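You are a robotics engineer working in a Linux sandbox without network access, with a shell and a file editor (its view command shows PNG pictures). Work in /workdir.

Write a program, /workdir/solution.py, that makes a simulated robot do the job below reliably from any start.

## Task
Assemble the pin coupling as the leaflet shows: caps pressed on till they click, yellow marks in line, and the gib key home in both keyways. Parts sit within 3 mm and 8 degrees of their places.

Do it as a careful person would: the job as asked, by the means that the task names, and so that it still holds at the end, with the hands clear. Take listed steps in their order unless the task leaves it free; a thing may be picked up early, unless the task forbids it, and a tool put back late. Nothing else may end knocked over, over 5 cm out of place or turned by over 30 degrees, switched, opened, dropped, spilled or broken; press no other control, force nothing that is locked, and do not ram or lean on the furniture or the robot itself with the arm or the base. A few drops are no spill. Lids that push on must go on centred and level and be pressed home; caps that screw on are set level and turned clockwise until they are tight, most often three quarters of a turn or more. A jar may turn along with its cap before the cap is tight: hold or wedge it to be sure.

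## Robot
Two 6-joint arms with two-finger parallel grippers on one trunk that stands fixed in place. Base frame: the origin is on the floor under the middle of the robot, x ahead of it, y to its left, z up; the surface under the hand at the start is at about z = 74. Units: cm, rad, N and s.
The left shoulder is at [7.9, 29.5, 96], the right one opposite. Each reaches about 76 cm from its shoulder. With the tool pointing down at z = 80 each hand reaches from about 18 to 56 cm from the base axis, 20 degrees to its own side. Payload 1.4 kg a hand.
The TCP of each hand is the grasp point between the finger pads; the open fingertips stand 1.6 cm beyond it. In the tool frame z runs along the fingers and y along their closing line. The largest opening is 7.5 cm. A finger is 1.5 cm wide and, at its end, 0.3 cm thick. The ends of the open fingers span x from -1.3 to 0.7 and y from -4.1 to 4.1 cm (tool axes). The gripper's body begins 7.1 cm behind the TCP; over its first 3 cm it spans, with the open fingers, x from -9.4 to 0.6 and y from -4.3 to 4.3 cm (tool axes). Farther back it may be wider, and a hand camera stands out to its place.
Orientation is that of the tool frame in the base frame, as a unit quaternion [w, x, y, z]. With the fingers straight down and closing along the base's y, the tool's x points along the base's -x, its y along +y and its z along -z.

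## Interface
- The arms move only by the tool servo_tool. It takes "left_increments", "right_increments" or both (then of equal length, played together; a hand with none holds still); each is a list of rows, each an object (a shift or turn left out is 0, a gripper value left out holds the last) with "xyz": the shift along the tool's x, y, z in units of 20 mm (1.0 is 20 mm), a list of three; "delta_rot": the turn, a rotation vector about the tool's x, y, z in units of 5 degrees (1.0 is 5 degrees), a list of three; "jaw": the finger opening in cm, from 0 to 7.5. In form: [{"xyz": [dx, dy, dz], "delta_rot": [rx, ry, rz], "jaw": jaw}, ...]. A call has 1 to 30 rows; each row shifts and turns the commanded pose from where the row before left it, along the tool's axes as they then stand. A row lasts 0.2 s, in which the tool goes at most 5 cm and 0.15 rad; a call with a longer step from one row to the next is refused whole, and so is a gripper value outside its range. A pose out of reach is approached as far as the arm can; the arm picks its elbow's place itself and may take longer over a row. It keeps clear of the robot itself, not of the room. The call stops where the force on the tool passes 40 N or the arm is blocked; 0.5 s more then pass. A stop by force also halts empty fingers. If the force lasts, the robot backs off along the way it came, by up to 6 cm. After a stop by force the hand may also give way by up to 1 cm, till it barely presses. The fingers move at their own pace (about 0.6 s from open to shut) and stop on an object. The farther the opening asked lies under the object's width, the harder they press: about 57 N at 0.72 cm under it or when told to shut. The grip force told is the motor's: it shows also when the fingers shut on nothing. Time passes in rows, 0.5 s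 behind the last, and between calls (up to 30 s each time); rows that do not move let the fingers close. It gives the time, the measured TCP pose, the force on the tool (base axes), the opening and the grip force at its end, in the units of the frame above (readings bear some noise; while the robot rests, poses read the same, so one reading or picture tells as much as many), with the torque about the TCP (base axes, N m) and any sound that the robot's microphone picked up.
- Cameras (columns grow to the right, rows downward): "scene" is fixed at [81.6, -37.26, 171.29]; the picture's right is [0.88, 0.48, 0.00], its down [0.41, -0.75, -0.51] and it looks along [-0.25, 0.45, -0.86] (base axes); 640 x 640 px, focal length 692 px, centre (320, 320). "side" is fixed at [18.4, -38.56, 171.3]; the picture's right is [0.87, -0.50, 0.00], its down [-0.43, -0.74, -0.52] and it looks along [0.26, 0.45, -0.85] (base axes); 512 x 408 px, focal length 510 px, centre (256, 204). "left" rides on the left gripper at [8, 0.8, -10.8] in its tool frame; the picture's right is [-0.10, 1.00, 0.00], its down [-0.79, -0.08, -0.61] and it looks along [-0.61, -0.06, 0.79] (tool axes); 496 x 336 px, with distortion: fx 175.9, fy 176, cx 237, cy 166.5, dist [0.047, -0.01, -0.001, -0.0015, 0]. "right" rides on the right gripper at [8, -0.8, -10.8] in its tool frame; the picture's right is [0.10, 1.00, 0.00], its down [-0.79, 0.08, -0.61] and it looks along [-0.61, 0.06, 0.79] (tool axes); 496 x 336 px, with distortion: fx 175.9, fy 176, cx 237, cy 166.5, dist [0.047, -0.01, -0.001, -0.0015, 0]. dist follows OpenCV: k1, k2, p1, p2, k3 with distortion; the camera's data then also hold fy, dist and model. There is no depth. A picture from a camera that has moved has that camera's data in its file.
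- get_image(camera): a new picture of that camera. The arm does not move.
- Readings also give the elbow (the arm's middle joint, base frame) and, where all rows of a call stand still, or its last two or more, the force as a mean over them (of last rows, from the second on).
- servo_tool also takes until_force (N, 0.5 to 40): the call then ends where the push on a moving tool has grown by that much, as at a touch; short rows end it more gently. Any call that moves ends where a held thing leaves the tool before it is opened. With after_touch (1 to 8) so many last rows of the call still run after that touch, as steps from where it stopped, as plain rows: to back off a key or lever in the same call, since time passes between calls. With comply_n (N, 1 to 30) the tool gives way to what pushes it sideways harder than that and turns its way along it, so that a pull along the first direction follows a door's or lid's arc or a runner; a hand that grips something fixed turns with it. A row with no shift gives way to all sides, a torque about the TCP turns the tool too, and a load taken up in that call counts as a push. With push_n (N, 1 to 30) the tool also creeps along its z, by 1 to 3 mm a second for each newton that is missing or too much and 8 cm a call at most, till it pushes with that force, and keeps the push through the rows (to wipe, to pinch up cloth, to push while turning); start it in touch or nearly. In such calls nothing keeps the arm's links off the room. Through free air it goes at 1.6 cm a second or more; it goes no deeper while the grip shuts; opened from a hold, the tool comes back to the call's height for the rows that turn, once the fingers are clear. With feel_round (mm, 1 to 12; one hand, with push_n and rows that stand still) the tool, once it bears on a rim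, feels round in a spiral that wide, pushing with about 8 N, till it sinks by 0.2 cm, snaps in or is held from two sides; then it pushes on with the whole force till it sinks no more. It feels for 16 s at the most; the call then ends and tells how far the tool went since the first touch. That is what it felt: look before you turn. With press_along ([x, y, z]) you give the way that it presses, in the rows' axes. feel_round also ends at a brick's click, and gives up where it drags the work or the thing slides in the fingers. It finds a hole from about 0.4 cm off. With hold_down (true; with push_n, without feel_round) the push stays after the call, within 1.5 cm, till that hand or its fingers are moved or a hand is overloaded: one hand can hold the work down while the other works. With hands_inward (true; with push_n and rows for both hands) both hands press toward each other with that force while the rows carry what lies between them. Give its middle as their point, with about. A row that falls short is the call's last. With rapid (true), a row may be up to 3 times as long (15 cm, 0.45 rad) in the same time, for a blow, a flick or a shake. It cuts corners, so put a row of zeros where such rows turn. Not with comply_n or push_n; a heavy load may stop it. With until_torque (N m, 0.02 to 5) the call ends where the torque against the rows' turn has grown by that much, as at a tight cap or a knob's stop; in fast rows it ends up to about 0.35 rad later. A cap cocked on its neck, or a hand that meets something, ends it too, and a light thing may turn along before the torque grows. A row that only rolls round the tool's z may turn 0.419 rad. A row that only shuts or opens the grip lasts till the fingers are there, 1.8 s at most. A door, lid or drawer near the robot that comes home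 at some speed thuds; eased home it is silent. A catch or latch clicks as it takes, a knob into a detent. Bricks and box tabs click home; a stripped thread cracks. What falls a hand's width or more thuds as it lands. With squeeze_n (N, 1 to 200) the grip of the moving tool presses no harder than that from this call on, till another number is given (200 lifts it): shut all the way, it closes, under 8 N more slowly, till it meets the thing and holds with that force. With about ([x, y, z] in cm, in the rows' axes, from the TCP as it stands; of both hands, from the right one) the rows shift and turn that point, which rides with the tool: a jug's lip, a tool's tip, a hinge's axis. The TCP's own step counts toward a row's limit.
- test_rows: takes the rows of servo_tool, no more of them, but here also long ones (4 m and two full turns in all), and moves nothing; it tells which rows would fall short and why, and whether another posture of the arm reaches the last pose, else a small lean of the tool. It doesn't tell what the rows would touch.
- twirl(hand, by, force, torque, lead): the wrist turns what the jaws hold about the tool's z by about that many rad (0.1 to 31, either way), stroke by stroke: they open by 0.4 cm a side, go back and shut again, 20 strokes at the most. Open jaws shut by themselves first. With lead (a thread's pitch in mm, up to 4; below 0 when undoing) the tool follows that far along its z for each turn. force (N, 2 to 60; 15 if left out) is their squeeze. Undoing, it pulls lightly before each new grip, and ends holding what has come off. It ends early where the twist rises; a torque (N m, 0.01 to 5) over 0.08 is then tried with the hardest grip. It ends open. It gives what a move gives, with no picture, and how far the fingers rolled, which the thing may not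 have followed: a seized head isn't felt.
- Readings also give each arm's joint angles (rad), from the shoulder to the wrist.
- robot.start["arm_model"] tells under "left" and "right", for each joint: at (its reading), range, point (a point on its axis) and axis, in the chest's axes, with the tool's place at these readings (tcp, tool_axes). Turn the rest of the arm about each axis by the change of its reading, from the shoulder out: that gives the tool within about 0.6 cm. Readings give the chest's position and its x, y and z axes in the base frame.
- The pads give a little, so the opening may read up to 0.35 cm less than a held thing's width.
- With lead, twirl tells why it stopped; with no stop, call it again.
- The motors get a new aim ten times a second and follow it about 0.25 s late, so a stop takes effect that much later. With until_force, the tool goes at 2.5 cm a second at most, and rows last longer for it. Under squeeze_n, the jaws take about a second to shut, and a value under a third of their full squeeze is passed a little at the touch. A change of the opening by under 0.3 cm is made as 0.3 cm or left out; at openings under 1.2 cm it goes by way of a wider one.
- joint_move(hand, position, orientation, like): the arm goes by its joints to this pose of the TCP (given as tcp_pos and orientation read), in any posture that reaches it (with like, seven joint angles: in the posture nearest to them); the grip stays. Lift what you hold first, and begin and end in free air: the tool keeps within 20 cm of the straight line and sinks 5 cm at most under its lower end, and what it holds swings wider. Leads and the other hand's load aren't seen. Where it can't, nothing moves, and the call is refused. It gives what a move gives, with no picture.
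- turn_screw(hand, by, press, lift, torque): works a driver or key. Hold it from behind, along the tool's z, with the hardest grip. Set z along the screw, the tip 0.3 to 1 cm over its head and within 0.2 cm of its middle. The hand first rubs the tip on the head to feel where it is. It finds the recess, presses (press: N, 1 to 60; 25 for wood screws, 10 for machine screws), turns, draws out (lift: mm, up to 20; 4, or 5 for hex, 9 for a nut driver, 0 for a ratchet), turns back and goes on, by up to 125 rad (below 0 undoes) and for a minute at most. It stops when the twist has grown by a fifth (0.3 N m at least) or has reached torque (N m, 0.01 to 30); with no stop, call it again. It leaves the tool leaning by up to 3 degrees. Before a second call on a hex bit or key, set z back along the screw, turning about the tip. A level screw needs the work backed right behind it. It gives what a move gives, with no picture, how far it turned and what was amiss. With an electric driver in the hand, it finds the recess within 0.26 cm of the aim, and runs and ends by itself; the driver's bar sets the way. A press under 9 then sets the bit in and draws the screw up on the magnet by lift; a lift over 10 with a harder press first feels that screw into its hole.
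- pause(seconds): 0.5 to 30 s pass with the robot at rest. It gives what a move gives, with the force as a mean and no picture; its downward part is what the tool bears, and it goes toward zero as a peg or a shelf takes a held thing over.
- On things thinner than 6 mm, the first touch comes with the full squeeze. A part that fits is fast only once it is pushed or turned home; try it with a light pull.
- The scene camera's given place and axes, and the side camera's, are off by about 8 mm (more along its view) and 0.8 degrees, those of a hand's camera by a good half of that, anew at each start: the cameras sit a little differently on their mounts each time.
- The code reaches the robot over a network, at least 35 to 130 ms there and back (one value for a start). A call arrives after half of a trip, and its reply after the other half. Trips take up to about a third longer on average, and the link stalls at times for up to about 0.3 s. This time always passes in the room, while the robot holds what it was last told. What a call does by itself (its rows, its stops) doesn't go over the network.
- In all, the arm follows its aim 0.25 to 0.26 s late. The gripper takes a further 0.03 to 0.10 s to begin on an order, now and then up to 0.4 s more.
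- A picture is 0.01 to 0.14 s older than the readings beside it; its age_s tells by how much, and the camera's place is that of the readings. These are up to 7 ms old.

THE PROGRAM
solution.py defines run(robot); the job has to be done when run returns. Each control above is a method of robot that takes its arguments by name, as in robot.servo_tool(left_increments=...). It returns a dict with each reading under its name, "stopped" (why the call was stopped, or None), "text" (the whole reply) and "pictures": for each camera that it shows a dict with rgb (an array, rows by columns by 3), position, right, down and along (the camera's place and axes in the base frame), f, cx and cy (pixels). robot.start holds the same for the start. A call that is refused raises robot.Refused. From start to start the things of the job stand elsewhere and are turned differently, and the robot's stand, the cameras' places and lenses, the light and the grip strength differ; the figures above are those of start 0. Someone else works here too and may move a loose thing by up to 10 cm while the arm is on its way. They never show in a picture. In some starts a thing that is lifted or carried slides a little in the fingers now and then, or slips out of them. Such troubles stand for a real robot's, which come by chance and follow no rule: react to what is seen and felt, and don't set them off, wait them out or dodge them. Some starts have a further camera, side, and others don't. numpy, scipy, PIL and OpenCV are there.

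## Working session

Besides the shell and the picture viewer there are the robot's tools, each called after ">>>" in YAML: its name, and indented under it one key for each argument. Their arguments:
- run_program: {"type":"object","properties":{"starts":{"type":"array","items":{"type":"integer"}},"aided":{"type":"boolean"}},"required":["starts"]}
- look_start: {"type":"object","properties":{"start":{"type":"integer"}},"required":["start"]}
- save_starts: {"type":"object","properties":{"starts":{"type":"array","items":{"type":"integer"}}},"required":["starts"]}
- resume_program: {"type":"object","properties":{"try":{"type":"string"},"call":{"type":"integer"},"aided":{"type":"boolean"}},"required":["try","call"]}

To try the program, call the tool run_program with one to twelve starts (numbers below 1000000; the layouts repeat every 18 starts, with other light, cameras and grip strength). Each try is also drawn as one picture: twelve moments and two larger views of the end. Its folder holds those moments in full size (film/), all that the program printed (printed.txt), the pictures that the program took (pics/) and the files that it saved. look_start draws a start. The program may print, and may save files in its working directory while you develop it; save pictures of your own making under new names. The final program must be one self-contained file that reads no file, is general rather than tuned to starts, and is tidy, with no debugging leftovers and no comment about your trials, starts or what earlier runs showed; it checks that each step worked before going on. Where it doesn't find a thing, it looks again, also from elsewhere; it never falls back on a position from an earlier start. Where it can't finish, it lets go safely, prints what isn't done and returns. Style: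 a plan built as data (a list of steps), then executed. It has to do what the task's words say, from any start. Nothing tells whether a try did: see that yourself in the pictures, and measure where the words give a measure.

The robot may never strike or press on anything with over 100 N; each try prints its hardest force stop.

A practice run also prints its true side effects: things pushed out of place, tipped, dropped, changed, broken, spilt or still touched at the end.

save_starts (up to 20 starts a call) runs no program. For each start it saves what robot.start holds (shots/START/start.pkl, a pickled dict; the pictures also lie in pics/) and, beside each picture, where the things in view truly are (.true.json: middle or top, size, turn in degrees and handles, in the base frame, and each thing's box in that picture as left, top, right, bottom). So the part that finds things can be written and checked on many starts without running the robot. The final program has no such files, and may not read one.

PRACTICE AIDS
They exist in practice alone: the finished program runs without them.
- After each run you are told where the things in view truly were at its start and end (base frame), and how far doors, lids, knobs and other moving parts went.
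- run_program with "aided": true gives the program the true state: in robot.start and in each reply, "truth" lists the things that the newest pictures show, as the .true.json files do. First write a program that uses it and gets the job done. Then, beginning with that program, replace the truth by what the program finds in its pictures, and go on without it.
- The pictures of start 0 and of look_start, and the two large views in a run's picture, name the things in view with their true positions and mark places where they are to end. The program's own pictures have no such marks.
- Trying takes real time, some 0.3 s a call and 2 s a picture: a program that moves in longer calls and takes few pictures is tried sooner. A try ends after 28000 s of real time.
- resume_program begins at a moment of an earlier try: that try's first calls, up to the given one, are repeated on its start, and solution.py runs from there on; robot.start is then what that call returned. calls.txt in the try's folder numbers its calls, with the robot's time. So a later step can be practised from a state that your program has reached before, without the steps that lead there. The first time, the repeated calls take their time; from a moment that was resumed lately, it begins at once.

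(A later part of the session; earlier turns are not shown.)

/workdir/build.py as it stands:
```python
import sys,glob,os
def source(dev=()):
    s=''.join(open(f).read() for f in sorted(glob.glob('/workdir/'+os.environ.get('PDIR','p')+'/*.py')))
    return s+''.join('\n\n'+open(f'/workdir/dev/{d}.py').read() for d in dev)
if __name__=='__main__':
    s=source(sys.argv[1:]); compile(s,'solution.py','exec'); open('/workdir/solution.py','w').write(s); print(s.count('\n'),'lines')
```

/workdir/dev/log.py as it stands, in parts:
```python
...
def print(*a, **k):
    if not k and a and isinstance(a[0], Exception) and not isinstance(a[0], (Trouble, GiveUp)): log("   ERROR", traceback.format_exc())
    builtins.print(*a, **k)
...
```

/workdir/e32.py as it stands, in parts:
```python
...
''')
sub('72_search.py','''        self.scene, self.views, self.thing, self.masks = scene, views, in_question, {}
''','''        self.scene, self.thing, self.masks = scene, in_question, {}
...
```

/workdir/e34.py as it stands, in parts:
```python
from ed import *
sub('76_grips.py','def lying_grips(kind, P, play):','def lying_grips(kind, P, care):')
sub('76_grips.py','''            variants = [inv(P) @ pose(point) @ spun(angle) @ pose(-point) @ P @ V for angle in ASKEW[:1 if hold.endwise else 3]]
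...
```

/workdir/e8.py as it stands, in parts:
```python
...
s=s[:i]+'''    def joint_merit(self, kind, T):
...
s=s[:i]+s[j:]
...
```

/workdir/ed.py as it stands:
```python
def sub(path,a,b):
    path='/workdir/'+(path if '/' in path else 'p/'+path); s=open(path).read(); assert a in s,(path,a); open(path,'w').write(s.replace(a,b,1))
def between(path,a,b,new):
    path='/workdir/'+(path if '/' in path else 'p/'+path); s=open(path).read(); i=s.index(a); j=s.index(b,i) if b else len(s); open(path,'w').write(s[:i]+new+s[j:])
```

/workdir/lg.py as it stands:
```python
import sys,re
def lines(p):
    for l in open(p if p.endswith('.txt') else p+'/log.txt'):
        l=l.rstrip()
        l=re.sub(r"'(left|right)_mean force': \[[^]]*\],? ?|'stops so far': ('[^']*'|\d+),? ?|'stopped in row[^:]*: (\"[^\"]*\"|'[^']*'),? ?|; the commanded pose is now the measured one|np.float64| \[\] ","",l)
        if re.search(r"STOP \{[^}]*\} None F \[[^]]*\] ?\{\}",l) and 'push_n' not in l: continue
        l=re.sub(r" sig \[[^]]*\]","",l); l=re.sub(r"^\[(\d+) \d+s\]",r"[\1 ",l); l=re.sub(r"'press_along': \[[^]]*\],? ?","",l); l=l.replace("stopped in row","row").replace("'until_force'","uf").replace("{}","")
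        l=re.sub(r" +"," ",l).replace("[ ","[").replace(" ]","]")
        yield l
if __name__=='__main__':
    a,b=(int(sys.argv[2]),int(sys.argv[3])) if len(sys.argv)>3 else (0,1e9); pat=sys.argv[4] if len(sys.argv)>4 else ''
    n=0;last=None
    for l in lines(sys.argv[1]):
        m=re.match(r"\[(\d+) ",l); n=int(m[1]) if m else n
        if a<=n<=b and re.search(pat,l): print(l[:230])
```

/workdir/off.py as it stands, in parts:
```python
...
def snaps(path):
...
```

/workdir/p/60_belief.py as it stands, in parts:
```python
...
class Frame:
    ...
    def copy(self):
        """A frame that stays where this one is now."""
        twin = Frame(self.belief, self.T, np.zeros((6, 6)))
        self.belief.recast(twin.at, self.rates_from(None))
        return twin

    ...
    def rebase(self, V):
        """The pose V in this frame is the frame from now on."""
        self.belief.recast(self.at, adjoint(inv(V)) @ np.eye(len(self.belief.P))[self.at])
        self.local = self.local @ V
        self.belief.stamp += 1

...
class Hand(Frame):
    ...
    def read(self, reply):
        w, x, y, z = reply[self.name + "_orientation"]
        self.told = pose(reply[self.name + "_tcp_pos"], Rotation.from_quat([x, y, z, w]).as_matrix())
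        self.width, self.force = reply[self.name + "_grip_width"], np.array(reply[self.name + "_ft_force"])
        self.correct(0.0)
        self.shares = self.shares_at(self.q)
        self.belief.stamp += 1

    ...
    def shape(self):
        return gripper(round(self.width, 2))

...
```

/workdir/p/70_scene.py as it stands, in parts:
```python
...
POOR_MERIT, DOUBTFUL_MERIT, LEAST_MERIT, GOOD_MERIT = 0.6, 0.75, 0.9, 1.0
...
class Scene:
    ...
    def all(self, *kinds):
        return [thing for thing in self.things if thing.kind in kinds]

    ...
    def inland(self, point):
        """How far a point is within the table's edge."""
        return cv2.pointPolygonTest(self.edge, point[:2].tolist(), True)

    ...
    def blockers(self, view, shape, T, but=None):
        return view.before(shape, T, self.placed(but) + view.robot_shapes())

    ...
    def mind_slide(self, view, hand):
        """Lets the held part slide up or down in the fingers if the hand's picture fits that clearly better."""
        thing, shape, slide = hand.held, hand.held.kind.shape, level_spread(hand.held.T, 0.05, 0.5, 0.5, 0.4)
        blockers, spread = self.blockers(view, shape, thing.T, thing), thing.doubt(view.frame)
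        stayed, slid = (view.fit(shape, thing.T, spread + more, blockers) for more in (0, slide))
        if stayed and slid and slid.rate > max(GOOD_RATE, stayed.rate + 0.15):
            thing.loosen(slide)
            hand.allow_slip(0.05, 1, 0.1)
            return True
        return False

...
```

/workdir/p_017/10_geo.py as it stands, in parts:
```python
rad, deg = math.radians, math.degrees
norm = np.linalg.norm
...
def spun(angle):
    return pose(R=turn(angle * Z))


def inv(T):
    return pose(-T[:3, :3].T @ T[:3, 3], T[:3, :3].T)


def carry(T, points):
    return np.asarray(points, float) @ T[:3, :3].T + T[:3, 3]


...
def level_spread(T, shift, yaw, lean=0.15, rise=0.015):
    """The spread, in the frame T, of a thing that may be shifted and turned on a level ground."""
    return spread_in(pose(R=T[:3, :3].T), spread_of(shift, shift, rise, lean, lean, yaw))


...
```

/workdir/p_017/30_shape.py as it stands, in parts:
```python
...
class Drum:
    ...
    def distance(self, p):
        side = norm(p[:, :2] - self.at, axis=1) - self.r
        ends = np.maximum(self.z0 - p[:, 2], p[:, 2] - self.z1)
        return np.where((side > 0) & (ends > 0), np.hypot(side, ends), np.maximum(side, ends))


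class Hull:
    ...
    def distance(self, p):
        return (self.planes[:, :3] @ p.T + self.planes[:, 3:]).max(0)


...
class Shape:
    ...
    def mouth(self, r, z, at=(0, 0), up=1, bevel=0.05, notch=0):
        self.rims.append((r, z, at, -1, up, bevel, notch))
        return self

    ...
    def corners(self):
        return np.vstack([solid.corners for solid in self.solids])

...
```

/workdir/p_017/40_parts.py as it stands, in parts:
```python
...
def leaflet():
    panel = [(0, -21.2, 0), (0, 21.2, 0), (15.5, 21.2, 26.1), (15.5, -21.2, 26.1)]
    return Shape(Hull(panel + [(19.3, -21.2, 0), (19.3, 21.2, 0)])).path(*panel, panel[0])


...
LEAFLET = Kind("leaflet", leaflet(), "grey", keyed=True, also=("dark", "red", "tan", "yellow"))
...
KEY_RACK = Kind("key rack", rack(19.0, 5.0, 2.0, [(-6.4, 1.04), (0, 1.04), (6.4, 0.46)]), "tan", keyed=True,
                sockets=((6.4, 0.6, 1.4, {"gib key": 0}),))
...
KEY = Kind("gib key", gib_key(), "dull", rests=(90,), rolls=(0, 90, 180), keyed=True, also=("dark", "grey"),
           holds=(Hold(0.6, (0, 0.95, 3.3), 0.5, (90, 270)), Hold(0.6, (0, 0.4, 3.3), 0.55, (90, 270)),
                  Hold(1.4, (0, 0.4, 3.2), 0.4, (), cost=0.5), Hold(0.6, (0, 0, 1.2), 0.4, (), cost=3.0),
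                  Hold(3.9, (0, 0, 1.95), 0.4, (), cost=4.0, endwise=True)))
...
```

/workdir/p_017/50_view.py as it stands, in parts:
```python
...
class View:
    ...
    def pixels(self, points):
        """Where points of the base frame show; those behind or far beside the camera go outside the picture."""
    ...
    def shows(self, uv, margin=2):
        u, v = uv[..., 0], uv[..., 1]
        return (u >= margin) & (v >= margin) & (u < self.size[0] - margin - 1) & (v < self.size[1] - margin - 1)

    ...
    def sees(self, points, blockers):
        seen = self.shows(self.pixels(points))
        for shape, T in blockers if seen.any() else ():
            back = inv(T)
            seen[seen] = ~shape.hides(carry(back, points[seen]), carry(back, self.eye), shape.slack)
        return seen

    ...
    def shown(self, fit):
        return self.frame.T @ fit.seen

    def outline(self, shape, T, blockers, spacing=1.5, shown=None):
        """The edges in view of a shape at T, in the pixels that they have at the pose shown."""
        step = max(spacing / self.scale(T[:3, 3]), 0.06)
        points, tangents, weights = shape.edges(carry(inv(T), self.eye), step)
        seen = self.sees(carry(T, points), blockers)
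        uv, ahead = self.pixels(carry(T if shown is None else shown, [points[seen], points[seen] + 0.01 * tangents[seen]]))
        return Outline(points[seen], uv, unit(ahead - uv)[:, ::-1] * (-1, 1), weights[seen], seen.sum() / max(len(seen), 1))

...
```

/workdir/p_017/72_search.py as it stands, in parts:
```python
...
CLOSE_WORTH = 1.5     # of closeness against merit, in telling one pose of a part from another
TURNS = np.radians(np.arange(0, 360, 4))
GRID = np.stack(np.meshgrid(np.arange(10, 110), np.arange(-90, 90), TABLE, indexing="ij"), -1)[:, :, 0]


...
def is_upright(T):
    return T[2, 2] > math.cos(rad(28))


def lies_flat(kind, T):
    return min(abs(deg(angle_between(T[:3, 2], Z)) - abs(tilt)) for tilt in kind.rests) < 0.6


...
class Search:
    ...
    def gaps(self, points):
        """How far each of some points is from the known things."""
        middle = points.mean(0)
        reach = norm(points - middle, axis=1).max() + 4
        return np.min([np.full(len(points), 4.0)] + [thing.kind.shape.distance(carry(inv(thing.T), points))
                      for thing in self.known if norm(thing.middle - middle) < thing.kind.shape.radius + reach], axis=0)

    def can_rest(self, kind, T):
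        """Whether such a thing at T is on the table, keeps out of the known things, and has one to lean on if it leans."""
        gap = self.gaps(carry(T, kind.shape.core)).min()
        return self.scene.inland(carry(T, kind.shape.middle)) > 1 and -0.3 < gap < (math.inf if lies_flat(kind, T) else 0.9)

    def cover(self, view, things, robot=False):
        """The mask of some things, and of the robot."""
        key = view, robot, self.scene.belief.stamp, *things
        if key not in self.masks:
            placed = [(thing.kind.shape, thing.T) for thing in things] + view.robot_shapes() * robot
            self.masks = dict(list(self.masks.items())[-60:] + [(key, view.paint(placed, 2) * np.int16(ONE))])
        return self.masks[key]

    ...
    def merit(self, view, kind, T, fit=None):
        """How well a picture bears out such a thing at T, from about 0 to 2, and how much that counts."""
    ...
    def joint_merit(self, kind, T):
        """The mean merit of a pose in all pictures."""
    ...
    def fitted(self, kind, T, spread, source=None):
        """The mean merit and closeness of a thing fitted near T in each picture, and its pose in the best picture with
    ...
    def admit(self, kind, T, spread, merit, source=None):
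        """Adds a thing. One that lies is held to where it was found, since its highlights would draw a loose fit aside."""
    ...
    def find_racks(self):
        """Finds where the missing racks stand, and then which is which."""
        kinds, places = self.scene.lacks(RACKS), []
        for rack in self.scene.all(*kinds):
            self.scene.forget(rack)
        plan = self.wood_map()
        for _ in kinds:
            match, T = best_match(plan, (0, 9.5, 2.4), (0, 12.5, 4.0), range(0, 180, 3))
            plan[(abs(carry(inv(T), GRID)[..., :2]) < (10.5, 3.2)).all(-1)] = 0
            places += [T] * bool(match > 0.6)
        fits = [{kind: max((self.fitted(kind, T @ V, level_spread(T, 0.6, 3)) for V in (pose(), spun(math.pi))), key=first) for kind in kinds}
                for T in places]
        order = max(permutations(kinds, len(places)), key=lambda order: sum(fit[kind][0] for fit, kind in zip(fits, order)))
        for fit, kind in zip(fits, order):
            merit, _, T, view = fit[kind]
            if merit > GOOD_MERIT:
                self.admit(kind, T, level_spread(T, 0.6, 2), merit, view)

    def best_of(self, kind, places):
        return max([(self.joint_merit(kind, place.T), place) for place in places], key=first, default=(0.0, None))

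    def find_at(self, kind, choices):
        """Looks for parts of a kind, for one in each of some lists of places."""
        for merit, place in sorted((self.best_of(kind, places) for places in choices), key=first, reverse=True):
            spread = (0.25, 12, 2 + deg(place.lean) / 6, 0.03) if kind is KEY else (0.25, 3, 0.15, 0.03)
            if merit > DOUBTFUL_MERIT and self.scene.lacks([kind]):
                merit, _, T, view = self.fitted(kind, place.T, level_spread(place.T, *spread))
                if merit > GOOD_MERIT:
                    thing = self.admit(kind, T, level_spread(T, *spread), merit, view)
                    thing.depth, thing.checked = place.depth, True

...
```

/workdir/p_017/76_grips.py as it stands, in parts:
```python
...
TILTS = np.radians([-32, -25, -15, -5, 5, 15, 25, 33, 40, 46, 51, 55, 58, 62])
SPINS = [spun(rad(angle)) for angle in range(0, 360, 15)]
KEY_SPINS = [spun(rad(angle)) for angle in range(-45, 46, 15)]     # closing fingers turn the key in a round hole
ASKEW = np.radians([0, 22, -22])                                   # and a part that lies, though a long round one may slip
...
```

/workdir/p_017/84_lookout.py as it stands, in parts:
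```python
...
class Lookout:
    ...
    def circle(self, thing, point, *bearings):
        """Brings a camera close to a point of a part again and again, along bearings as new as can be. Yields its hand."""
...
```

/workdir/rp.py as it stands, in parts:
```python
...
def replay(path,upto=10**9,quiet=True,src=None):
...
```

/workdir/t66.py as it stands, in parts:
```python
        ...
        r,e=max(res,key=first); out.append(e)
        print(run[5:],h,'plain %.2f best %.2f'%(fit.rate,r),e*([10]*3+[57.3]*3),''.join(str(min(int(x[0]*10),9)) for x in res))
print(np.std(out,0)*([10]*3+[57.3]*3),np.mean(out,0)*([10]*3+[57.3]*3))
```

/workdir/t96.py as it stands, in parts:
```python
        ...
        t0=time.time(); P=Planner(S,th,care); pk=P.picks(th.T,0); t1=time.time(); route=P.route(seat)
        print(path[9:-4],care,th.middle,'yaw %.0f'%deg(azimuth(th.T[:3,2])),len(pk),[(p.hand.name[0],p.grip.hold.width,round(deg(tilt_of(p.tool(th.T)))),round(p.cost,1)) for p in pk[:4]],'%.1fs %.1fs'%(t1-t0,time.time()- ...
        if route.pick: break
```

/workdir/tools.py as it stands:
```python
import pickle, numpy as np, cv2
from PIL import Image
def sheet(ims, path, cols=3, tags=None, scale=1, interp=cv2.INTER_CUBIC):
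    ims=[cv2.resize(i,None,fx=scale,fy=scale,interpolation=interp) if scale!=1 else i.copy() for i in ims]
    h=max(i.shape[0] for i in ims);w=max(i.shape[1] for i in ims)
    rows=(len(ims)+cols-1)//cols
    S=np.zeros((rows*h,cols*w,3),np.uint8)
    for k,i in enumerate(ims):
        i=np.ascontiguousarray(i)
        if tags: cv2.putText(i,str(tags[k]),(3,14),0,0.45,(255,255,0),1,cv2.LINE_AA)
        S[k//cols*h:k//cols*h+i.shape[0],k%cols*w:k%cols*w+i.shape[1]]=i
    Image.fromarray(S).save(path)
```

```bash
cd /workdir; cat t106.py; ls runs/017_start135/pics | head -40; cat t67.py; grep -n "LEAFLET" p/40_parts.py
```

```text
"full pictures with outlines: RUN n..."
from off import *
SN={s['n']:s for s in snaps('runs/'+sys.argv[1])}; ims=[]
for n in map(int,sys.argv[2:]):
    s=SN[n]; v=view_of(s); ims.append(cv2.resize(draw(v,v.placed+v.hands,1.25,None,flip=s['camera'] in SIDES),(620,420)))
    h=s['hands'].get(s['camera']); print(n,s['camera'],'cam',s['T'][:3,3],'q',h and h['q'],[(t['kind'][:6],round(float(t['fit'][1]),2),round(float(t['fit'][2]))) for t in s['things'] if t['fit']])
while len(ims)%2: ims.append(ims[0]*0)
cv2.imwrite('v/a.png',np.vstack([np.hstack(ims[i:i+2]) for i in range(0,len(ims),2)])[...,::-1])
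000_left.json
000_left.png
000_right.json
000_right.png
000_scene.json
000_scene.png
000_side.json
000_side.png
003_left.json
003_left.png
005_left.json
005_left.png
007_left.json
007_left.png
010_left.json
010_left.png
012_left.json
012_left.png
014_left.json
014_left.png
017_right.json
017_right.png
019_right.json
019_right.png
022_right.json
022_right.png
024_right.json
024_right.png
026_right.json
026_right.png
029_right.json
029_right.png
032_scene.json
032_scene.png
033_side.json
033_side.png
036_left.json
036_left.png
037_left.json
037_left.png
"replay the first survey with the present program; report against truth"
import sys,rp,io,time
from off import report,np,deg,twist_of,inv,mount_of,load,source
import off
for run in sys.argv[1:]:
    ns=rp.replay('runs/'+run,10**9,src=source(['rec','log']))
    rob=ns['ROBOT']; ns['DEV']['robot']=rob
    # tolerate a different number of moves: serve pictures by camera
    w=ns['Worker'](rob); sur=[]
    look=ns['Scene'].look
    def hook(S,c,*a,**k):
        v=look(S,c,*a,**k); sur.extend(f.surprise for t,f in v.seen.items() if c in S.hands); return v
    ns['Scene'].look=hook
    t=time.time()
    try: ns['find_base'](w)
    except rp.End: print(run,'ended at',rob.n); continue
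    truth=[]
    for _,_,r in load('runs/'+run)[:rob.n+1]:
        for x in r.get('truth') or []:
            if not any(o['name']==x['name'] and np.linalg.norm(np.subtract(o['centre'],x['centre']))<.3 for o in truth): truth.append(x)
    K={k.name:k for k in off.FIXTURES+off.PARTS+(off.LEAFLET,)}
    for th in w.scene.things: th.kind=K[th.kind.name]
    print(run[4:],'%.0fs'%(time.time()-t),'sur %.1f'%np.mean(sur),[h.finger_looks for h in w.scene.hands.values()],report(w.scene,truth),flush=True)
126:LEAFLET = Kind("leaflet", leaflet(), "grey", keyed=True, also=("dark", "red", "tan", "yellow"))
```

View /workdir/runs/017_start135/pics/032_scene.png

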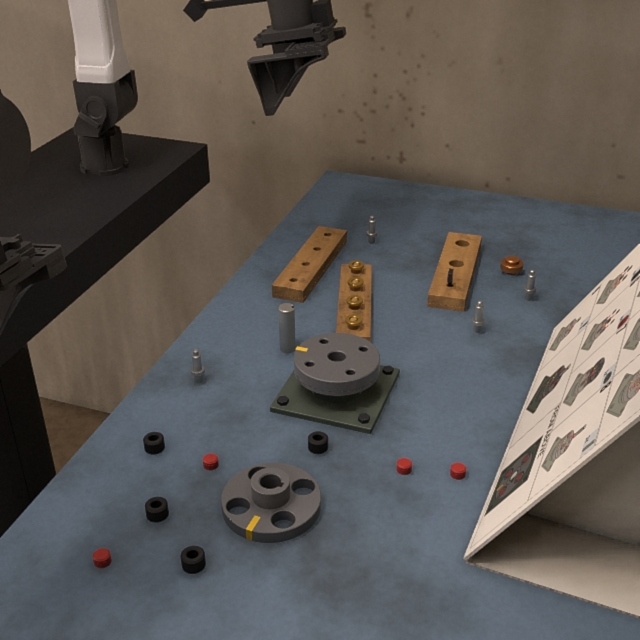

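```bash
cd /workdir; python3 -W ignore - <<'E'
from off import *
S=snaps('runs/017_start135'); print([(s['n'],s['camera']) for s in S[:24]])
E
grep -n -A8 "^def leaflet" p/40_parts.py; sed -n 100,150p p/40_parts.py | cut -c1-210
```

```text
[(2, 'left'), (4, 'left'), (6, 'left'), (8, 'left'), (10, 'left'), (12, 'left'), (14, 'right'), (16, 'right'), (18, 'right'), (20, 'right'), (22, 'right'), (24, 'right'), (27, 'scene'), (28, 'side'), (30, 'left'), (31, 'left'), (32, 'right'), (34, 'left'), (36, 'scene'), (37, 'side'), (39, 'left'), (41, 'left'), (43, 'left'), (45, 'left')]
83:def leaflet():
84-    panel = [(0, -21.2, 0), (0, 21.2, 0), (15.5, 21.2, 26.1), (15.5, -21.2, 26.1)]
85-    return Shape(Hull(panel + [(19.3, -21.2, 0), (19.3, 21.2, 0)])).path(*panel, panel[0])
86-
87-
88-@dataclass(eq=False)
89-class Hold:
90-    """A way to have a part between the pads."""
91-    width: float
class Kind:
    name: str
    shape: Shape
    colour: str
    count: int = 1
    rests: tuple = (0,)      # the tilts, in degrees, at which it can rest on a table
    rolls: tuple = (0,)      # and the turns about its own axis with which it can lie
    keyed: bool = False      # its turn about its own axis matters
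    two_way: bool = False    # either end may be up
    slant: float = 0.0       # degrees from which it falls back to stand; such a part is stood up before it is fitted
    mark: tuple = None       # where its yellow mark is
    ends: tuple = ()         # z and the way that it faces for ends that differ by a dark hole alone, and which has it
    sockets: tuple = ()      # x, z, depth, and by how many degrees each thing that can stand there leans
    holds: tuple = ()
    squeeze: float = 200
    give: float = 0.37       # by how much the fingers may shut under its width
    mass: float = 0.0
    wobble: float = 0.3      # by how many degrees it can lean in its seat
    also: tuple = ()         # other colours that show on it

    @property
    def shows(self):
        return {self.colour, *self.also, *["dull"] * (self.colour in ("grey", "dark"))}


BASE = Kind("lower half", lower_half(), "grey", keyed=True, mark=(4.2, 0, FLANGE_TOP), also=("dark",))
LEAFLET = Kind("leaflet", leaflet(), "grey", keyed=True, also=("dark", "red", "tan", "yellow"))
PIN_RACK = Kind("pin rack", rack(19.0, 4.6, 2.0, [(x, 0.54) for x in RACK_PITCH]), "tan", keyed=True,
                sockets=tuple((x, 0.6, 1.4, {"pin": 0, "gib key": 18}) for x in RACK_PITCH))
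WASHER_RACK = Kind("washer rack", rack(18.8, 4.4, 1.17, pegs=RACK_PITCH), "tan", keyed=True,
                   sockets=tuple((x, 2.0, 0.5, {"washer": 0}) for x in RACK_PITCH))
KEY_RACK = Kind("key rack", rack(19.0, 5.0, 2.0, [(-6.4, 1.04), (0, 1.04), (6.4, 0.46)]), "tan", keyed=True,
                sockets=((6.4, 0.6, 1.4, {"gib key": 0}),))
CENTRING = Kind("centring piece", centring_piece(), "tan", rests=(0, 43, 90), two_way=True, slant=15,
                holds=(Hold(3.2, (0, 0, 1.33), 0.38), Hold(2.0, (0, 0, 1.98), 0.25, cost=3.0)))
PIN = Kind("pin", pin(), "grey", 4, rests=(0, 98.5), wobble=1.2,
           holds=(Hold(1.0, (0, 0, 2.8), 0.65), Hold(1.0, (0, 0, 3.35), 0.5, cost=1.5),
                  Hold(1.0, (0, 0, 0.6), 0.5, (), cost=3.0), Hold(4.5, (0, 0, 2.25), 0.5, (), cost=5.0, endwise=True)))
WASHER = Kind("washer", ring(0.4, 0.53, 0.04, 0.15), "yellow", 4, two_way=True, also=("tan",),
              holds=(Hold(2.2, (0, 0, 0.2), 0.45), Hold(2.2, (0, 0, 0.3), 0.16, cost=2.0)))
BUFFER = Kind("buffer", ring(1.6, 0.51, 0.14, 0.5), "dark", 4, rests=(0, 90), two_way=True, slant=29,
              holds=(Hold(2.2, (0, 0, 0.9), 0.55), Hold(1.6, (0, 0, 0.8), 0.7, (), cost=3.0, endwise=True)), squeeze=40, give=0.7)
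CAP = Kind("cap", cap(), "red", 4, rests=(0, 90, 180), slant=29, ends=((0, -1, True), (1.1, 1, False)),
           holds=(Hold(1.6, (0, 0, 0.65), 0.42), Hold(1.1, (0, 0, 0.55), 0.6, (), cost=3.0, endwise=True)), squeeze=35)
UPPER = Kind("upper half", upper_half(), "grey", keyed=True, mark=(3.9, 0, 1.4), mass=0.6, also=("dark", "tan", "yellow"),
             holds=(Hold(3.8, (0, 0, 2.4), 0.65, tuple(range(0, 360, 15))),))
SHAFT = Kind("shaft", shaft(), "grey", rests=(0, 90), keyed=True, two_way=True, mass=0.15,
             holds=(Hold(2.0, (0, 0, 4.6), 0.7, tuple(a for a in range(0, 360, 15) if 20 < a % 180 < 160)),
                    Hold(2.0, (0, 0, 3.1), 0.7, (), cost=2.0), Hold(6.2, (0, 0, 3.1), 0.7, (), cost=4.0, endwise=True)))
KEY = Kind("gib key", gib_key(), "dull", rests=(90,), rolls=(0, 90, 180), keyed=True, also=("dark", "grey"),
           holds=(Hold(0.6, (0, 0.95, 3.3), 0.5, (90, 270)), Hold(0.6, (0, 0.4, 3.3), 0.55, (90, 270)),
```

```bash
cd /workdir; cat > t114.py <<'E'
"replay the first survey; report the search for the key in its rack"
import sys,rp,io,time,pickle
from off import np,deg,source,draw,cv2
for run in sys.argv[1:]:
    ns=rp.replay('runs/'+run,10**9,src=source(['rec']))
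    rob=ns['ROBOT']; w=ns['Worker'](rob); S=ns['Search']; KEY=ns['KEY']
    f=S.find_at
    def find_at(s,kind,choices):
        if kind is KEY:
            for places in choices:
                m=np.array([s.joint_merit(kind,p.T) for p in places]); p=places[m.argmax()]
                print(run,'socket',p.T[:3,3].round(1),'best %.2f'%m.max(),'yaw %.0f'%deg(ns['azimuth'](p.T[:3,0])),m.round(1) if len(m)<30 else '')
                spread=(0.25, 12, 2 + deg(p.lean) / 6, 0.03)
                mm,_,T,v=s.fitted(kind,p.T,ns['level_spread'](p.T,*spread)); print('   fitted %.2f'%mm,T[:3,3].round(2))
                print('   ',[tuple(np.round(s.merit(v,kind,T),2).tolist()) for v in s.views])
                if not p.lean:
                    ims=[]
                    for v in s.views:
                        uv=v.pixels(ns['carry'](T,kind.shape.middle))
                        if v.shows(uv):
                            im=cv2.getRectSubPix(np.ascontiguousarray(v.rgb),(60,60),tuple(map(float,uv))); im=cv2.resize(im,(240,240),interpolation=cv2.INTER_CUBIC); im2=im.copy()
                            for q in v.outline(kind.shape,T,s.blockers(v,kind,T),1.5).uv: cv2.circle(im2,tuple(int(x) for x in (q-uv+30)*4),1,(0,255,0),-1)
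                            ims.append(np.vstack([im,im2]))
                    cv2.imwrite('v/a.png',np.hstack(ims[:8])[...,::-1])
        return f(s,kind,choices)
    S.find_at=find_at
    try: ns['find_base'](w)
    except rp.End: print(run,'ended at',rob.n); continue
    print([(t.T[:3,3].round(1),round(float(t.merit),2)) for t in w.scene.all(KEY)])
E
grep -n "self.rgb\|self.tones\|def __init__" p/50_view.py | head; timeout 550 python3 -W ignore t114.py 017_start135 2>&1 | tail -20 | cut -c1-400
```

```text
46:    def __init__(self, picture, frame):
47:        self.rgb, self.frame = picture["rgb"], frame
48:        self.size = np.array(self.rgb.shape[1::-1])
98:        mask = np.zeros(self.rgb.shape[:2], np.uint8)
114:            samples = cv2.blur(self.rgb.astype(np.float32), (5, 5))[uv[:, 1], uv[:, 0]] + 1
117:        colours = colours or [self.rgb.mean((0, 1))]
123:        return self.rgb / self.table_colour.astype(np.float32)
137:        glare = (self.rgb[..., 0] > 250) * ramp(self.rgb[..., 0].astype(np.float32) - self.rgb[..., 2], 20, 40)
154:                soft = cv2.GaussianBlur(self.tones / np.float32(ONE), (0, 0), 0.7)
198:        profile = self.read(self.tones, np.stack([across + k * beside for k in (-0.8, 0, 0.8)]), cv2.INTER_CUBIC).mean(0)
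017_start135 socket [57.7 42.7 74.6] best -0.25 yaw 159 [-0.3 -0.3 -0.3 -0.3 -0.2 -0.3 -0.3 -0.3 -0.3 -0.3 -0.4 -0.4 -0.4 -0.4 -0.4 -0.3 -0.3 -0.3 -0.3 -0.3 -0.3 -0.3 -0.3]
   fitted -0.20 [56.89 42.85 74.56]
    [(-0.31, 0.71), (-0.62, 0.27), (0.0, 0.0), (-0.04, 1.0), (0.18, 0.87), (-0.22, 0.37), (-0.2, 0.39), (-0.09, 0.39), (0.0, 0.0), (0.0, 0.0), (0.0, 0.0), (0.0, 0.0), (-0.66, 0.12), (0.0, 0.0)]
[(array([81. , 26.1, 74.3]), 1.5)]
```

```bash
cd /workdir; sed -n 150,264p p/50_view.py; grep -n -A14 "^def rack" p/40_parts.py
```

```text
        if blur not in self.fields:
            if blur:
                self.fields[blur] = packed(cv2.GaussianBlur(self.field(0) / np.float32(ONE), (0, 0), blur) * math.sqrt(1 + 0.5 * blur ** 2))
            else:
                soft = cv2.GaussianBlur(self.tones / np.float32(ONE), (0, 0), 0.7)
                gx, gy = (cv2.Sobel(soft, -1, i, 1 - i) / (8 * soft[..., :1] + 2.2) for i in (1, 0))
                a, b = (gx * gx - gy * gy).sum(2), 2 * (gx * gy).sum(2)
                power = (gx * gx + gy * gy).sum(2)
                self.fields[0] = packed(np.dstack([a, b]) / (power + 0.017 ** 2 + 3 * np.median(power))[..., None])
        return self.fields[blur]

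    def sees(self, points, blockers):
        seen = self.shows(self.pixels(points))
        for shape, T in blockers if seen.any() else ():
            back = inv(T)
            seen[seen] = ~shape.hides(carry(back, points[seen]), carry(back, self.eye), shape.slack)
        return seen

    def before(self, shape, T, placed):
        """Those of the placed shapes that may stand in the way of a shape at T."""
        middle = carry(T, shape.middle)
        return [(other, where) for other, where in placed if other.may_hide(where, self.eye, middle, shape.radius + 0.5)]

    def shown(self, fit):
        return self.frame.T @ fit.seen

    def outline(self, shape, T, blockers, spacing=1.5, shown=None):
        """The edges in view of a shape at T, in the pixels that they have at the pose shown."""
        step = max(spacing / self.scale(T[:3, 3]), 0.06)
        points, tangents, weights = shape.edges(carry(inv(T), self.eye), step)
        seen = self.sees(carry(T, points), blockers)
        uv, ahead = self.pixels(carry(T if shown is None else shown, [points[seen], points[seen] + 0.01 * tangents[seen]]))
        return Outline(points[seen], uv, unit(ahead - uv)[:, ::-1] * (-1, 1), weights[seen], seen.sum() / max(len(seen), 1))

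    def support(self, line, uv=None, blur=0):
        """How well the picture's edges follow an outline at each of its points: about 1 at best, 0 by chance."""
        field = self.read(self.field(blur), line.uv if uv is None else uv, border=cv2.BORDER_CONSTANT)
        x, y = line.normals.T.astype(np.float32)
        return field[..., 0] * (x * x - y * y) + field[..., 1] * (2 * x * y)

    def agreement(self, line, uv=None, blur=0):
        return self.support(line, uv, blur) @ line.weights / max(line.weights.sum(), 1.0)

    def nearest_edges(self, line, reach):
        """The distance along each normal to the likeliest edge, and that edge's contrast."""
        s = np.arange(-reach - 1, reach + 1.01, 0.25)
        across = line.uv[:, None] + s[None, :, None] * line.normals[:, None]
        beside = (line.normals[:, ::-1] * (1, -1))[:, None]
        profile = self.read(self.tones, np.stack([across + k * beside for k in (-0.8, 0, 0.8)]), cv2.INTER_CUBIC).mean(0)
        g, s = norm(profile[:, 4:] - profile[:, :-4], axis=2), s[2:-2]
        peak = (g[:, 1:-1] >= g[:, :-2]) & (g[:, 1:-1] >= g[:, 2:])
        merit = peak * g[:, 1:-1] ** 0.4 * np.exp(-0.5 * (s[1:-1] / reach) ** 2)
        i, k = merit.argmax(1) + 1, np.arange(len(g))
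        a, b, c = g[k, i - 1], g[k, i], g[k, i + 1]
        return s[i] + np.clip(0.125 * (a - c) / np.minimum(a - 2 * b + c, -1e-8), -0.25, 0.25), b * (merit.max(1) > 0)

    def closeness(self, line):
        """The share of an outline that is within a fraction of a pixel of an edge, where there is one."""
        off, contrast = self.nearest_edges(line, 1.5)
        weights = line.weights * np.minimum(contrast / 0.09, 1) ** 2
        return weights @ np.exp(-0.5 * (off / EDGE_NOISE) ** 2) / (weights.sum() + 1)

    def flow(self, T, points):
        """How the pixels of points in the frame T move with a twist of that frame: points by 2 by 6."""
        uv = self.pixels(carry(T, points + 0.01 * np.eye(4, 3)[:, None]))
        shift = np.moveaxis(uv[:3] - uv[3], 0, -1) / 0.01
        return np.concatenate([shift, np.cross(points[:, None], shift)], -1)

    def pull(self, T, line, reach):
        """The normal equations, in a twist of T, that draw an outline onto the picture's edges."""
        off, contrast = self.nearest_edges(line, reach)
        J = np.einsum("nk,nkj->nj", line.normals, self.flow(T, line.points))
        w = line.weights * np.minimum(contrast / 0.09, 1) ** 2 / (1 + (off / (0.4 * reach)) ** 2)
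        w *= 2 / math.sqrt(len(w)) / EDGE_NOISE ** 2
        return J.T @ (J * w[:, None]), J.T @ (w * off)

    def sweep(self, T, line, spread):
        """The best place for an outline among those that spread allows, and its agreement there."""
        line, centre = line.thinned(70), line.points.mean(0)
        flow = self.flow(T, np.vstack([centre, line.points]))
        doubt = flow[0] @ spread @ flow[0].T + 0.2 * np.eye(2)
        reach = math.sqrt(np.linalg.eigvalsh(doubt)[1])
        blur = 1.0 if reach < 4 else 2.0
        offsets = disc(min(round(3.5 * reach), 40), blur)
        far = (offsets @ np.linalg.inv(doubt) * offsets).sum(1)
        twists, far = offsets[far < 12.5] @ np.linalg.solve(doubt, flow[0] @ spread), far[far < 12.5]
        moves = twists.astype(np.float32) @ flow[1:].reshape(-1, 6).T.astype(np.float32)
        scores = self.agreement(line, line.uv.astype(np.float32) + moves.reshape(len(far), -1, 2), blur) - 0.01 * far
        return T @ twist(twists[scores.argmax()]), scores.max()

    def fit(self, shape, T, spread, blockers):
        """Fits a shape that is expected at T, with spread as the covariance in its frame."""
        line = self.outline(shape, T, blockers, 2.5)
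        if len(line.uv) < 8:
            return None
        ray = line.points.mean(0) - carry(inv(T), self.eye)
        ray = np.r_[ray, 0, 0, 0] * shape.fuzz / max(norm(line.uv.std(0)), 1.0)
        blind = np.outer(ray, ray)
        expected, spread = spread, spread + blind + spread_of(*[0.01] * 3, *[0.1] * 3)
        now, prior = self.sweep(T, line, spread)[0], np.linalg.inv(spread)
        flow = self.flow(T, line.points)
        loose = np.einsum("nki,ij,nkj->n", flow, spread, flow).max() > 2.5 ** 2
        best = twist_of(inv(T) @ now)
        for reach in (4, 3, 2.5, 1.8, 1.2, 1.2, 0) if loose else (2, 1.4, 1.2, 0):
            now, truly = T @ twist(best), T @ twist(expected @ prior @ best)
            line = self.outline(shape, truly, blockers, shown=now)
            if len(line.uv) < 8:
                return None
            if reach:
                H, g = self.pull(now, line, reach)
                g = g + H @ best
                best = np.linalg.solve(H + prior, g)
        soften = np.linalg.inv(np.eye(6) + H @ blind)
        return Fit(truly, inv(self.frame.T) @ now, soften @ H, soften @ g,
                   self.agreement(line) / shape.contrast, best @ prior @ best, loose, line)
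75:def rack(length, width, height, holes=(), pegs=()):
76-    shape = Shape().box((-length / 2, length / 2), (-width / 2, width / 2), (0, height))
77-    for x, r in holes:
78-        shape.mouth(r, height, (x, 0), bevel=0)
79-    shape.solids += [Drum(0.78, height, 2.0, (x, 0)) for x in pegs]
80-    return shape
81-
82-
83-def leaflet():
84-    panel = [(0, -21.2, 0), (0, 21.2, 0), (15.5, 21.2, 26.1), (15.5, -21.2, 26.1)]
85-    return Shape(Hull(panel + [(19.3, -21.2, 0), (19.3, 21.2, 0)])).path(*panel, panel[0])
86-
87-
88-@dataclass(eq=False)
89-class Hold:
```

```bash
cd /workdir; cat > t115.py <<'E'
"replay the first survey; report the key rack's two ways round"
import sys,rp,io,time,pickle
from off import np,deg,source,draw,cv2
class Done(BaseException): pass
for run in sys.argv[1:]:
    ns=rp.replay('runs/'+run,10**9,src=source(['rec']))
    rob=ns['ROBOT']; w=ns['Worker'](rob); S=ns['Search']; KEY=ns['KEY']; KR=ns['KEY_RACK']
    fr=S.find_racks; ft=S.fitted; got=[]
    def fitted(s,kind,T,*a):
        r=ft(s,kind,T,*a)
        if kind is KR: got.append(r)
        return r
    def find_racks(s):
        S.fitted=fitted; fr(s); S.fitted=ft
        rack=s.scene.all(KR)[0]; mine=[r for r in got if np.linalg.norm(r[2][:3,3]-rack.T[:3,3])<3]
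        out=[]
        for x in (-6.4,6.4):
            hole=ns['Shape']().mouth(1.04,2.0,(x,0),bevel=0); hole.solids=KR.shape.solids; sup=[]
            for v in s.views:
                if rack in v.seen:
                    T=v.shown(v.seen[rack]); p=np.c_[np.cos(np.arange(24)*np.pi/12),np.sin(np.arange(24)*np.pi/12)]*0.8+(x,0); p=np.c_[p,np.full(24,2.0)]
                    q=p+(p-(x,0,2))*0.8
                    if v.sees(ns['carry'](T,p),s.scene.blockers(v,KR.shape,T,rack)).all():
                        a,b=(np.median(v.read(v.tones,v.pixels(ns['carry'](T,k)))[:,0]) for k in (p,q)); sup.append(round(float(a/b),2))
            out.append(sup)
        key=[round(float(s.best_of(KEY,[ns['Seat'](rack,ns['pose']((x,0,0.6))@ns['spun'](a)) for a in ns['TURNS'][::4]])[0]),2) for x in (-6.4,6.4)]
        print(run,[(round(deg(ns['azimuth'](r[2][:3,0]))),round(float(r[0]),3),round(float(r[1]),3)) for r in mine],'chosen',round(deg(ns['azimuth'](rack.T[:3,0]))),'key',key,'\n    ',out,flush=True)
        raise Done
    S.find_racks=find_racks
    try: ns['find_base'](w)
    except rp.End: print(run,'ended at',rob.n); continue
    except Done: pass
E
(timeout 560 python3 -W ignore t115.py 017_start124 017_start125 017_start126 017_start127 017_start128 017_start129 016_start111 016_start113 > v/p0.txt 2>&1 &) ; timeout 560 python3 -W ignore t115.py 017_start130 017_start131 017_start132 017_start133 017_start134 017_start135 016_start114 016_start120 > v/p1.txt 2>&1; sleep 8; cat v/p0.txt v/p1.txt | cut -c1-230
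```

```text
017_start124 [(83, 1.754, 0.776), (-98, 1.811, 0.8)] chosen -98 key [-0.13, 1.53] 
     [[0.59, 0.5, 0.44, 0.72, 0.5, 0.68, 0.83], [0.99, 0.95, 0.79, 0.84, 0.79, 0.89, 0.93, 0.95]]
017_start125 [(60, 1.798, 0.729), (-120, 1.834, 0.752)] chosen -120 key [-0.25, 1.49] 
     [[0.49, 0.51, 0.47, 0.57, 0.56, 0.72, 0.81], [0.95, 0.8, 0.91, 0.89, 0.94, 0.9, 0.94, 0.96, 0.95]]
017_start126 [(81, 1.859, 0.791), (-99, 1.899, 0.814)] chosen -99 key [-0.1, 1.61] 
     [[0.48, 0.57, 0.51, 0.57, 0.58, 0.63], [0.78, 0.99, 0.82, 0.89, 0.85, 0.9, 0.96, 0.99]]
017_start127 [(92, 1.75, 0.777), (-88, 1.793, 0.805)] chosen -88 key [-0.24, 1.43] 
     [[0.54, 0.43, 0.53, 0.48, 0.53, 0.69, 0.76, 0.84], [0.86, 0.92, 0.82, 0.97, 0.88, 0.92, 0.94, 0.89, 0.84, 0.92, 0.9]]
017_start128 [(88, 1.652, 0.683), (-92, 1.714, 0.719)] chosen -92 key [-0.19, 1.56] 
     [[0.54, 0.54, 0.5, 0.61, 0.79], [0.93, 1.0, 0.89, 0.89, 0.94, 0.94, 0.88, 0.94]]
017_start129 [(86, 1.669, 0.757), (-94, 1.725, 0.782)] chosen -94 key [-0.23, 1.42] 
     [[0.63, 0.51, 0.54, 0.55, 0.56, 0.69, 0.72, 0.72], [0.92, 0.89, 0.94, 0.94, 0.94, 0.95, 0.93]]
016_start111 [(86, 1.73, 0.739), (-94, 1.788, 0.765)] chosen -94 key [-0.15, 1.45] 
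     [[0.51, 0.54, 0.48, 0.47, 0.48, 0.5, 0.73, 0.78, 0.78], [0.89, 0.84, 0.91, 0.89, 0.95, 0.94, 0.91, 0.92, 0.88]]
016_start113 [(92, 1.795, 0.776), (-88, 1.852, 0.793)] chosen -88 key [-0.09, 1.63] 
     [[0.51, 0.56, 0.5, 0.6, 0.57, 0.63], [0.91, 1.0, 0.89, 0.86, 0.92, 0.91]]
017_start130 [(90, 1.792, 0.806), (-90, 1.844, 0.829)] chosen -90 key [-0.2, 1.45] 
     [[0.51, 0.6, 0.54, 0.56, 0.55, 0.69, 0.68, 0.7], [0.96, 0.91, 0.85, 0.87, 0.95, 0.92, 0.96, 0.97, 0.94]]
017_start131 [(92, 1.808, 0.797), (-88, 1.862, 0.816)] chosen -88 key [-0.14, 1.62] 
     [[0.48, 0.59, 0.45, 0.52, 0.54, 0.7, 0.71], [0.8, 0.91, 0.88, 0.83, 0.92, 0.93]]
017_start132 [(98, 1.587, 0.604), (-82, 1.619, 0.654)] chosen -82 key [-0.23, 1.41] 
     [[0.5, 0.54, 0.56, 0.59, 0.57, 0.63, 0.74, 0.8], [1.02, 0.93, 0.89, 0.91, 0.89, 0.93]]
017_start133 [(102, 1.843, 0.771), (-78, 1.879, 0.807)] chosen -78 key [-0.3, 1.25] 
     [[0.56, 0.62, 0.53, 0.54, 0.42, 0.6, 0.59, 0.59, 0.65], [0.98, 0.96, 0.95, 0.97, 0.93, 0.95, 0.89, 0.89, 0.86]]
017_start134 [(90, 1.734, 0.765), (-90, 1.781, 0.794)] chosen -90 key [-0.23, 1.5] 
     [[0.59, 0.53, 0.65, 0.7, 0.6, 0.65], [0.98, 1.01, 0.83, 0.82, 0.82, 0.9]]
017_start135 [(94, 1.779, 0.754), (-85, 1.706, 0.669)] chosen 95 key [1.69, -0.25] 
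     [[0.81, 0.99, 0.88, 0.83, 0.91, 0.94], [0.6, 0.73, 0.56, 0.55, 0.53, 0.55, 0.52, 0.72, 0.91]]
016_start114 [(98, 1.817, 0.788), (-82, 1.866, 0.81)] chosen -82 key [-0.17, 1.6] 
     [[0.5, 0.65, 0.57, 0.49, 0.55, 0.56, 0.69, 0.78], [0.85, 1.01, 0.93, 0.85, 0.95, 0.87, 0.93]]
016_start120 [(90, 1.846, 0.787), (-90, 1.89, 0.81)] chosen -90 key [-0.2, 1.31] 
     [[0.5, 0.62, 0.53, 0.41, 0.5, 0.52, 0.65, 0.64], [0.88, 0.98, 0.87, 0.91, 0.87, 0.95, 0.93, 0.89, 0.87]]
```

```bash
cd /workdir; grep -n -A6 "^def disc" p/10_geo.py; cat > e36.py <<'E'
from ed import *
sub('72_search.py','''            if merit > GOOD_MERIT:
                self.admit(kind, T, level_spread(T, 0.6, 2), merit, view)
''','''            if merit > GOOD_MERIT:
                rack = self.admit(kind, T, level_spread(T, 0.6, 2), merit, view)
                if kind is KEY_RACK and self.hollowness(rack, kind.sockets[0][0]) > self.hollowness(rack, -kind.sockets[0][0]):
                    rack.rebase(spun(math.pi))

    def hollowness(self, rack, x):
        """How much darker than its surroundings a wide hole would be at a place along a rack."""
        ring, shades = np.array([spin[:3, 0] for spin in SPINS]), []
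        points = np.vstack([0.8 * ring, 1.45 * ring]) + (x, 0, rack.kind.shape.corners[:, 2].max())
        for view in self.views:
            if rack in view.seen and view.sees(carry(rack.T, points), self.scene.blockers(view, rack.kind.shape, rack.T, rack)).all():
                inside, around = np.split(view.read(view.tones, view.pixels(carry(view.shown(view.seen[rack]), points)))[:, 0], 2)
                shades.append(1 - np.median(inside) / np.median(around))
        return np.median(shades) if shades else 0.25
''')
sub('76_grips.py','SPINS = [spun(rad(angle)) for angle in range(0, 360, 15)]\n','')
sub('72_search.py','TURNS = np.radians(np.arange(0, 360, 4))\n','TURNS = np.radians(np.arange(0, 360, 4))\nSPINS = [spun(rad(angle)) for angle in range(0, 360, 15)]\n')
between('72_search.py','    def can_rest','    def cover','''    def can_rest(self, kind, T):
        """Whether such a thing at T is on the table, keeps out of the known things, and has one to lean on if it leans.
        What seems to lie along the leaflet's foot is that foot's edge."""
        core = carry(T, kind.shape.core)
        if not is_upright(T) and any(LEAFLET.shape.distance(carry(inv(leaflet.T), core)).max() < 2 for leaflet in self.scene.all(LEAFLET)):
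            return False
        return self.scene.inland(core.mean(0)) > 1 and -0.3 < self.gaps(core).min() < (math.inf if lies_flat(kind, T) else 0.9)

''')
E
python3 e36.py; sed -i 's/for leaflet in self.scene.all(LEAFLET))/for sheet in self.scene.all(LEAFLET))/; s/inv(leaflet.T), core/inv(sheet.T), core/' p/72_search.py
(timeout 560 python3 -W ignore t114.py 017_start129 017_start133 017_start128 > v/p0.txt 2>&1 &) ; timeout 550 python3 -W ignore t114.py 017_start135 017_start132 017_start124 2>&1 | tail -20 | cut -c1-200; sleep 10; cat v/p0.txt | cut -c1-200
```

```text
97:def disc(radius, step):
98-    """The points of a square grid that lie in a circle."""
99-    g = np.arange(-int(radius / step), int(radius / step) + 1) * step
100-    points = np.stack(np.meshgrid(g, g), -1).reshape(-1, 2)
101-    return points[norm(points, axis=1) <= radius + 1e-9]
017_start135 socket [58.8 29.9 74.5] best 1.65 yaw -173 [0.8 0.8 0.5 0.4 0.5 0.6 0.5 0.5 0.6 0.6 0.9 0.9 1.  0.9 1.1 1.2 1.5 1.7 1.6 1.3 1.1 1.  0.9]
   fitted 1.69 [58.84 29.91 74.53]
    [(1.72, 0.78), (1.26, 0.32), (0.0, 0.0), (1.87, 0.91), (1.98, 0.91), (1.66, 0.4), (1.15, 0.23), (0.0, 0.0), (0.0, 0.0), (1.04, 0.33), (0.0, 0.0), (0.0, 0.0), (0.0, 0.0), (0.0, 0.0)]
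[(array([58.8, 30. , 74.6]), 1.69)]
017_start132 socket [62.9 25.5 74.5] best 1.41 yaw -170 [0.3 0.5 0.3 0.3 0.6 0.6 0.6 0.5 0.3 0.4 0.4 0.6 0.8 1.1 1.2 1.3 1.4 1.4 1.4 1.3 1.1 0.9 0.5]
   fitted 1.47 [62.93 25.49 74.5 ]
    [(0.0, 0.0), (0.71, 0.22), (0.0, 0.0), (1.65, 0.84), (1.95, 0.82), (0.76, 0.36), (0.0, 0.0), (0.0, 0.0), (0.0, 0.0), (1.28, 0.32), (0.0, 0.0), (0.0, 0.0), (0.54, 0.18), (0.0, 0.0)]
[(array([62.9, 25.5, 74.5]), 1.47)]
017_start124 socket [50.5 24.  74.5] best 1.53 yaw 174 [0.9 0.9 0.7 0.7 0.6 0.6 0.6 0.5 0.5 0.5 0.5 0.5 0.6 0.7 1.1 1.2 1.5 1.5 1.4 1.3 1.2 1.  1. ]
   fitted 1.56 [50.67 24.4  74.54]
    [(0.73, 0.53), (0.68, 0.2), (0.91, 1.04), (0.95, 1.15), (1.97, 1.11), (1.51, 0.53), (0.02, 0.32), (0.0, 0.0), (1.05, 0.4), (0.0, 0.0), (0.0, 0.0), (0.0, 0.0)]
[(array([50.6, 24.3, 74.5]), 1.56)]
017_start129 socket [56.1  8.8 74.6] best 1.42 yaw 178 [0.7 0.6 0.4 0.3 0.3 0.3 0.3 0.4 0.5 0.6 0.8 0.8 1.  0.9 1.1 1.3 1.3 1.4 1.3 1.2 1.1 0.8 0.7]
   fitted 1.46 [56.16  8.81 74.57]
    [(0.0, 0.0), (0.0, 0.0), (1.81, 1.05), (1.88, 0.9), (1.91, 0.77), (0.5, 0.33), (0.69, 0.02), (1.39, 0.37), (0.64, 0.35), (0.0, 0.0), (0.0, 0.0), (0.0, 0.0), (0.64, 0.31), (0.63, 0.25)]
[(array([56.2,  8.7, 74.6]), 1.46)]
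017_start133 socket [68.5 -2.  74.5] best 1.25 yaw -166 [0.6 0.6 0.4 0.5 0.4 0.4 0.5 0.5 0.5 0.5 0.5 0.6 0.6 0.6 0.8 1.  1.2 1.2 1.1 1.  0.8 0.7 0.7]
   fitted 1.28 [68.5 -2.2 74.5]
    [(1.18, 0.45), (0.84, 0.26), (1.53, 0.41), (0.85, 0.34), (1.44, 0.38), (1.42, 0.19), (1.46, 0.19), (0.0, 0.0), (0.93, 0.28), (1.65, 0.42), (0.0, 0.0), (0.0, 0.0), (0.0, 0.0), (0.0, 0.0)]
[(array([68.7, -2. , 74.5]), 1.28)]
017_start128 socket [53.4 12.9 74.5] best 1.55 yaw -180 [0.6 0.5 0.5 0.4 0.4 0.5 0.4 0.5 0.6 0.6 0.8 0.5 0.9 1.  1.1 1.3 1.5 1.5 1.5 1.3 1.1 0.8 0.6]
   fitted 1.58 [53.42 12.98 74.53]
    [(1.92, 0.58), (1.8, 0.36), (1.68, 1.04), (1.87, 0.87), (1.89, 0.76), (0.64, 0.34), (0.53, 0.32), (0.0, 0.0), (1.74, 0.45), (0.0, 0.0), (0.0, 0.0), (0.46, 0.22)]
[(array([53.4, 13. , 74.5]), 1.58)]
```

```bash
cd /workdir; for s in 124 125 126 127 128 129 130 131 132 133 134 135; do echo "== $s"; python3 -W ignore lg.py runs/017_start$s 0 2000 'TROUBLE|SLIP|ERROR|AGAIN|insert -> False' 2>&1 | cut -c1-90 | uniq | head -12 | tr '\n' ';'; echo; done
```

```text
== 124
[191 insert -> False {'feel': False};[503 insert -> False {'feel': False};[543 insert -> False {'feel': False};[623 insert -> False {'feel': False};[758 insert -> False {'feel': False};
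== 125
[98 insert -> False {'feel': False};
== 126
[305 SLIP buffer own;[343 SLIP buffer own;[348 AGAIN buffer [0. 0. 16.];[501 insert -> False {'feel': False};[539 insert -> False {'feel': False};[591 insert -> False {'feel': False};[644 insert -> False {'feel': False};
== 127
[414 AGAIN buffer [0. 0. 12.];[435 AGAIN buffer [0. 0. 6.];[449 SLIP buffer own;[494 TROUBLE the buffer isn't where it was;[621 AGAIN cap [-0.12 -0.07 0.31];[726 insert -> False {'feel': False};[974 SLIP gib key own;
== 128
[690 SLIP gib key own;
== 129
[31 TROUBLE the centring piece isn't where it was;[112 insert -> False {'feel': False};[285 TROUBLE the washer isn't where it was;[304 TROUBLE the washer isn't where it was;[331 SLIP washer own;[337 SLIP washer own;[673 insert -> False {'feel': False};[742 TROUBLE the shaft isn't where it was;[792 TROUBLE the shaft isn't where it was;[824 TROUBLE the fingers missed the shaft;[863 TROUBLE the shaft isn't where it was;[913 TROUBLE the shaft isn't where it was;
== 130
[91 insert -> False {'feel': False};[214 insert -> False {'feel': False};[387 SLIP buffer own;[392 AGAIN buffer [0. 0. 10.];[439 SLIP buffer own;[448 AGAIN buffer [0. 0. 6.];[574 insert -> False {'feel': False};[615 insert -> False {'feel': False};[634 SLIP cap own;[638 SLIP cap own;[643 AGAIN cap [0.1 -0.12 0.19];[655 SLIP cap own;
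== 131
[506 insert -> False {'feel': False};[712 insert -> False {'feel': False};[746 SLIP gib key own;
== 132
[380 AGAIN buffer [0. -0. 8.];[539 insert -> False {'feel': False};[659 insert -> False {'feel': False};
== 133
[109 insert -> False {'feel': False};[160 TROUBLE no way for the right hand;[238 TROUBLE the washer isn't where it was;[428 AGAIN buffer [0. 0. 12.];[484 TROUBLE the buffer isn't where it was;[560 insert -> False {'feel': False};
== 134
[280 insert -> False {'feel': False};[454 TROUBLE the buffer left the fingers;[590 insert -> False {'feel': False};[634 insert -> False {'feel': False};
== 135
[30 TROUBLE the centring piece isn't where it was;[60 insert -> False {'feel': False};[334 insert -> False {'feel': False};[488 insert -> False {'feel': False};[519 AGAIN buffer [0.26 0.05 9.82];[682 AGAIN cap [0.07 -0.01 -0.25];[712 TROUBLE the cap hasn't stayed in its place;[808 insert -> False {'feel': False};[964 TROUBLE the fingers missed the gib key;
```

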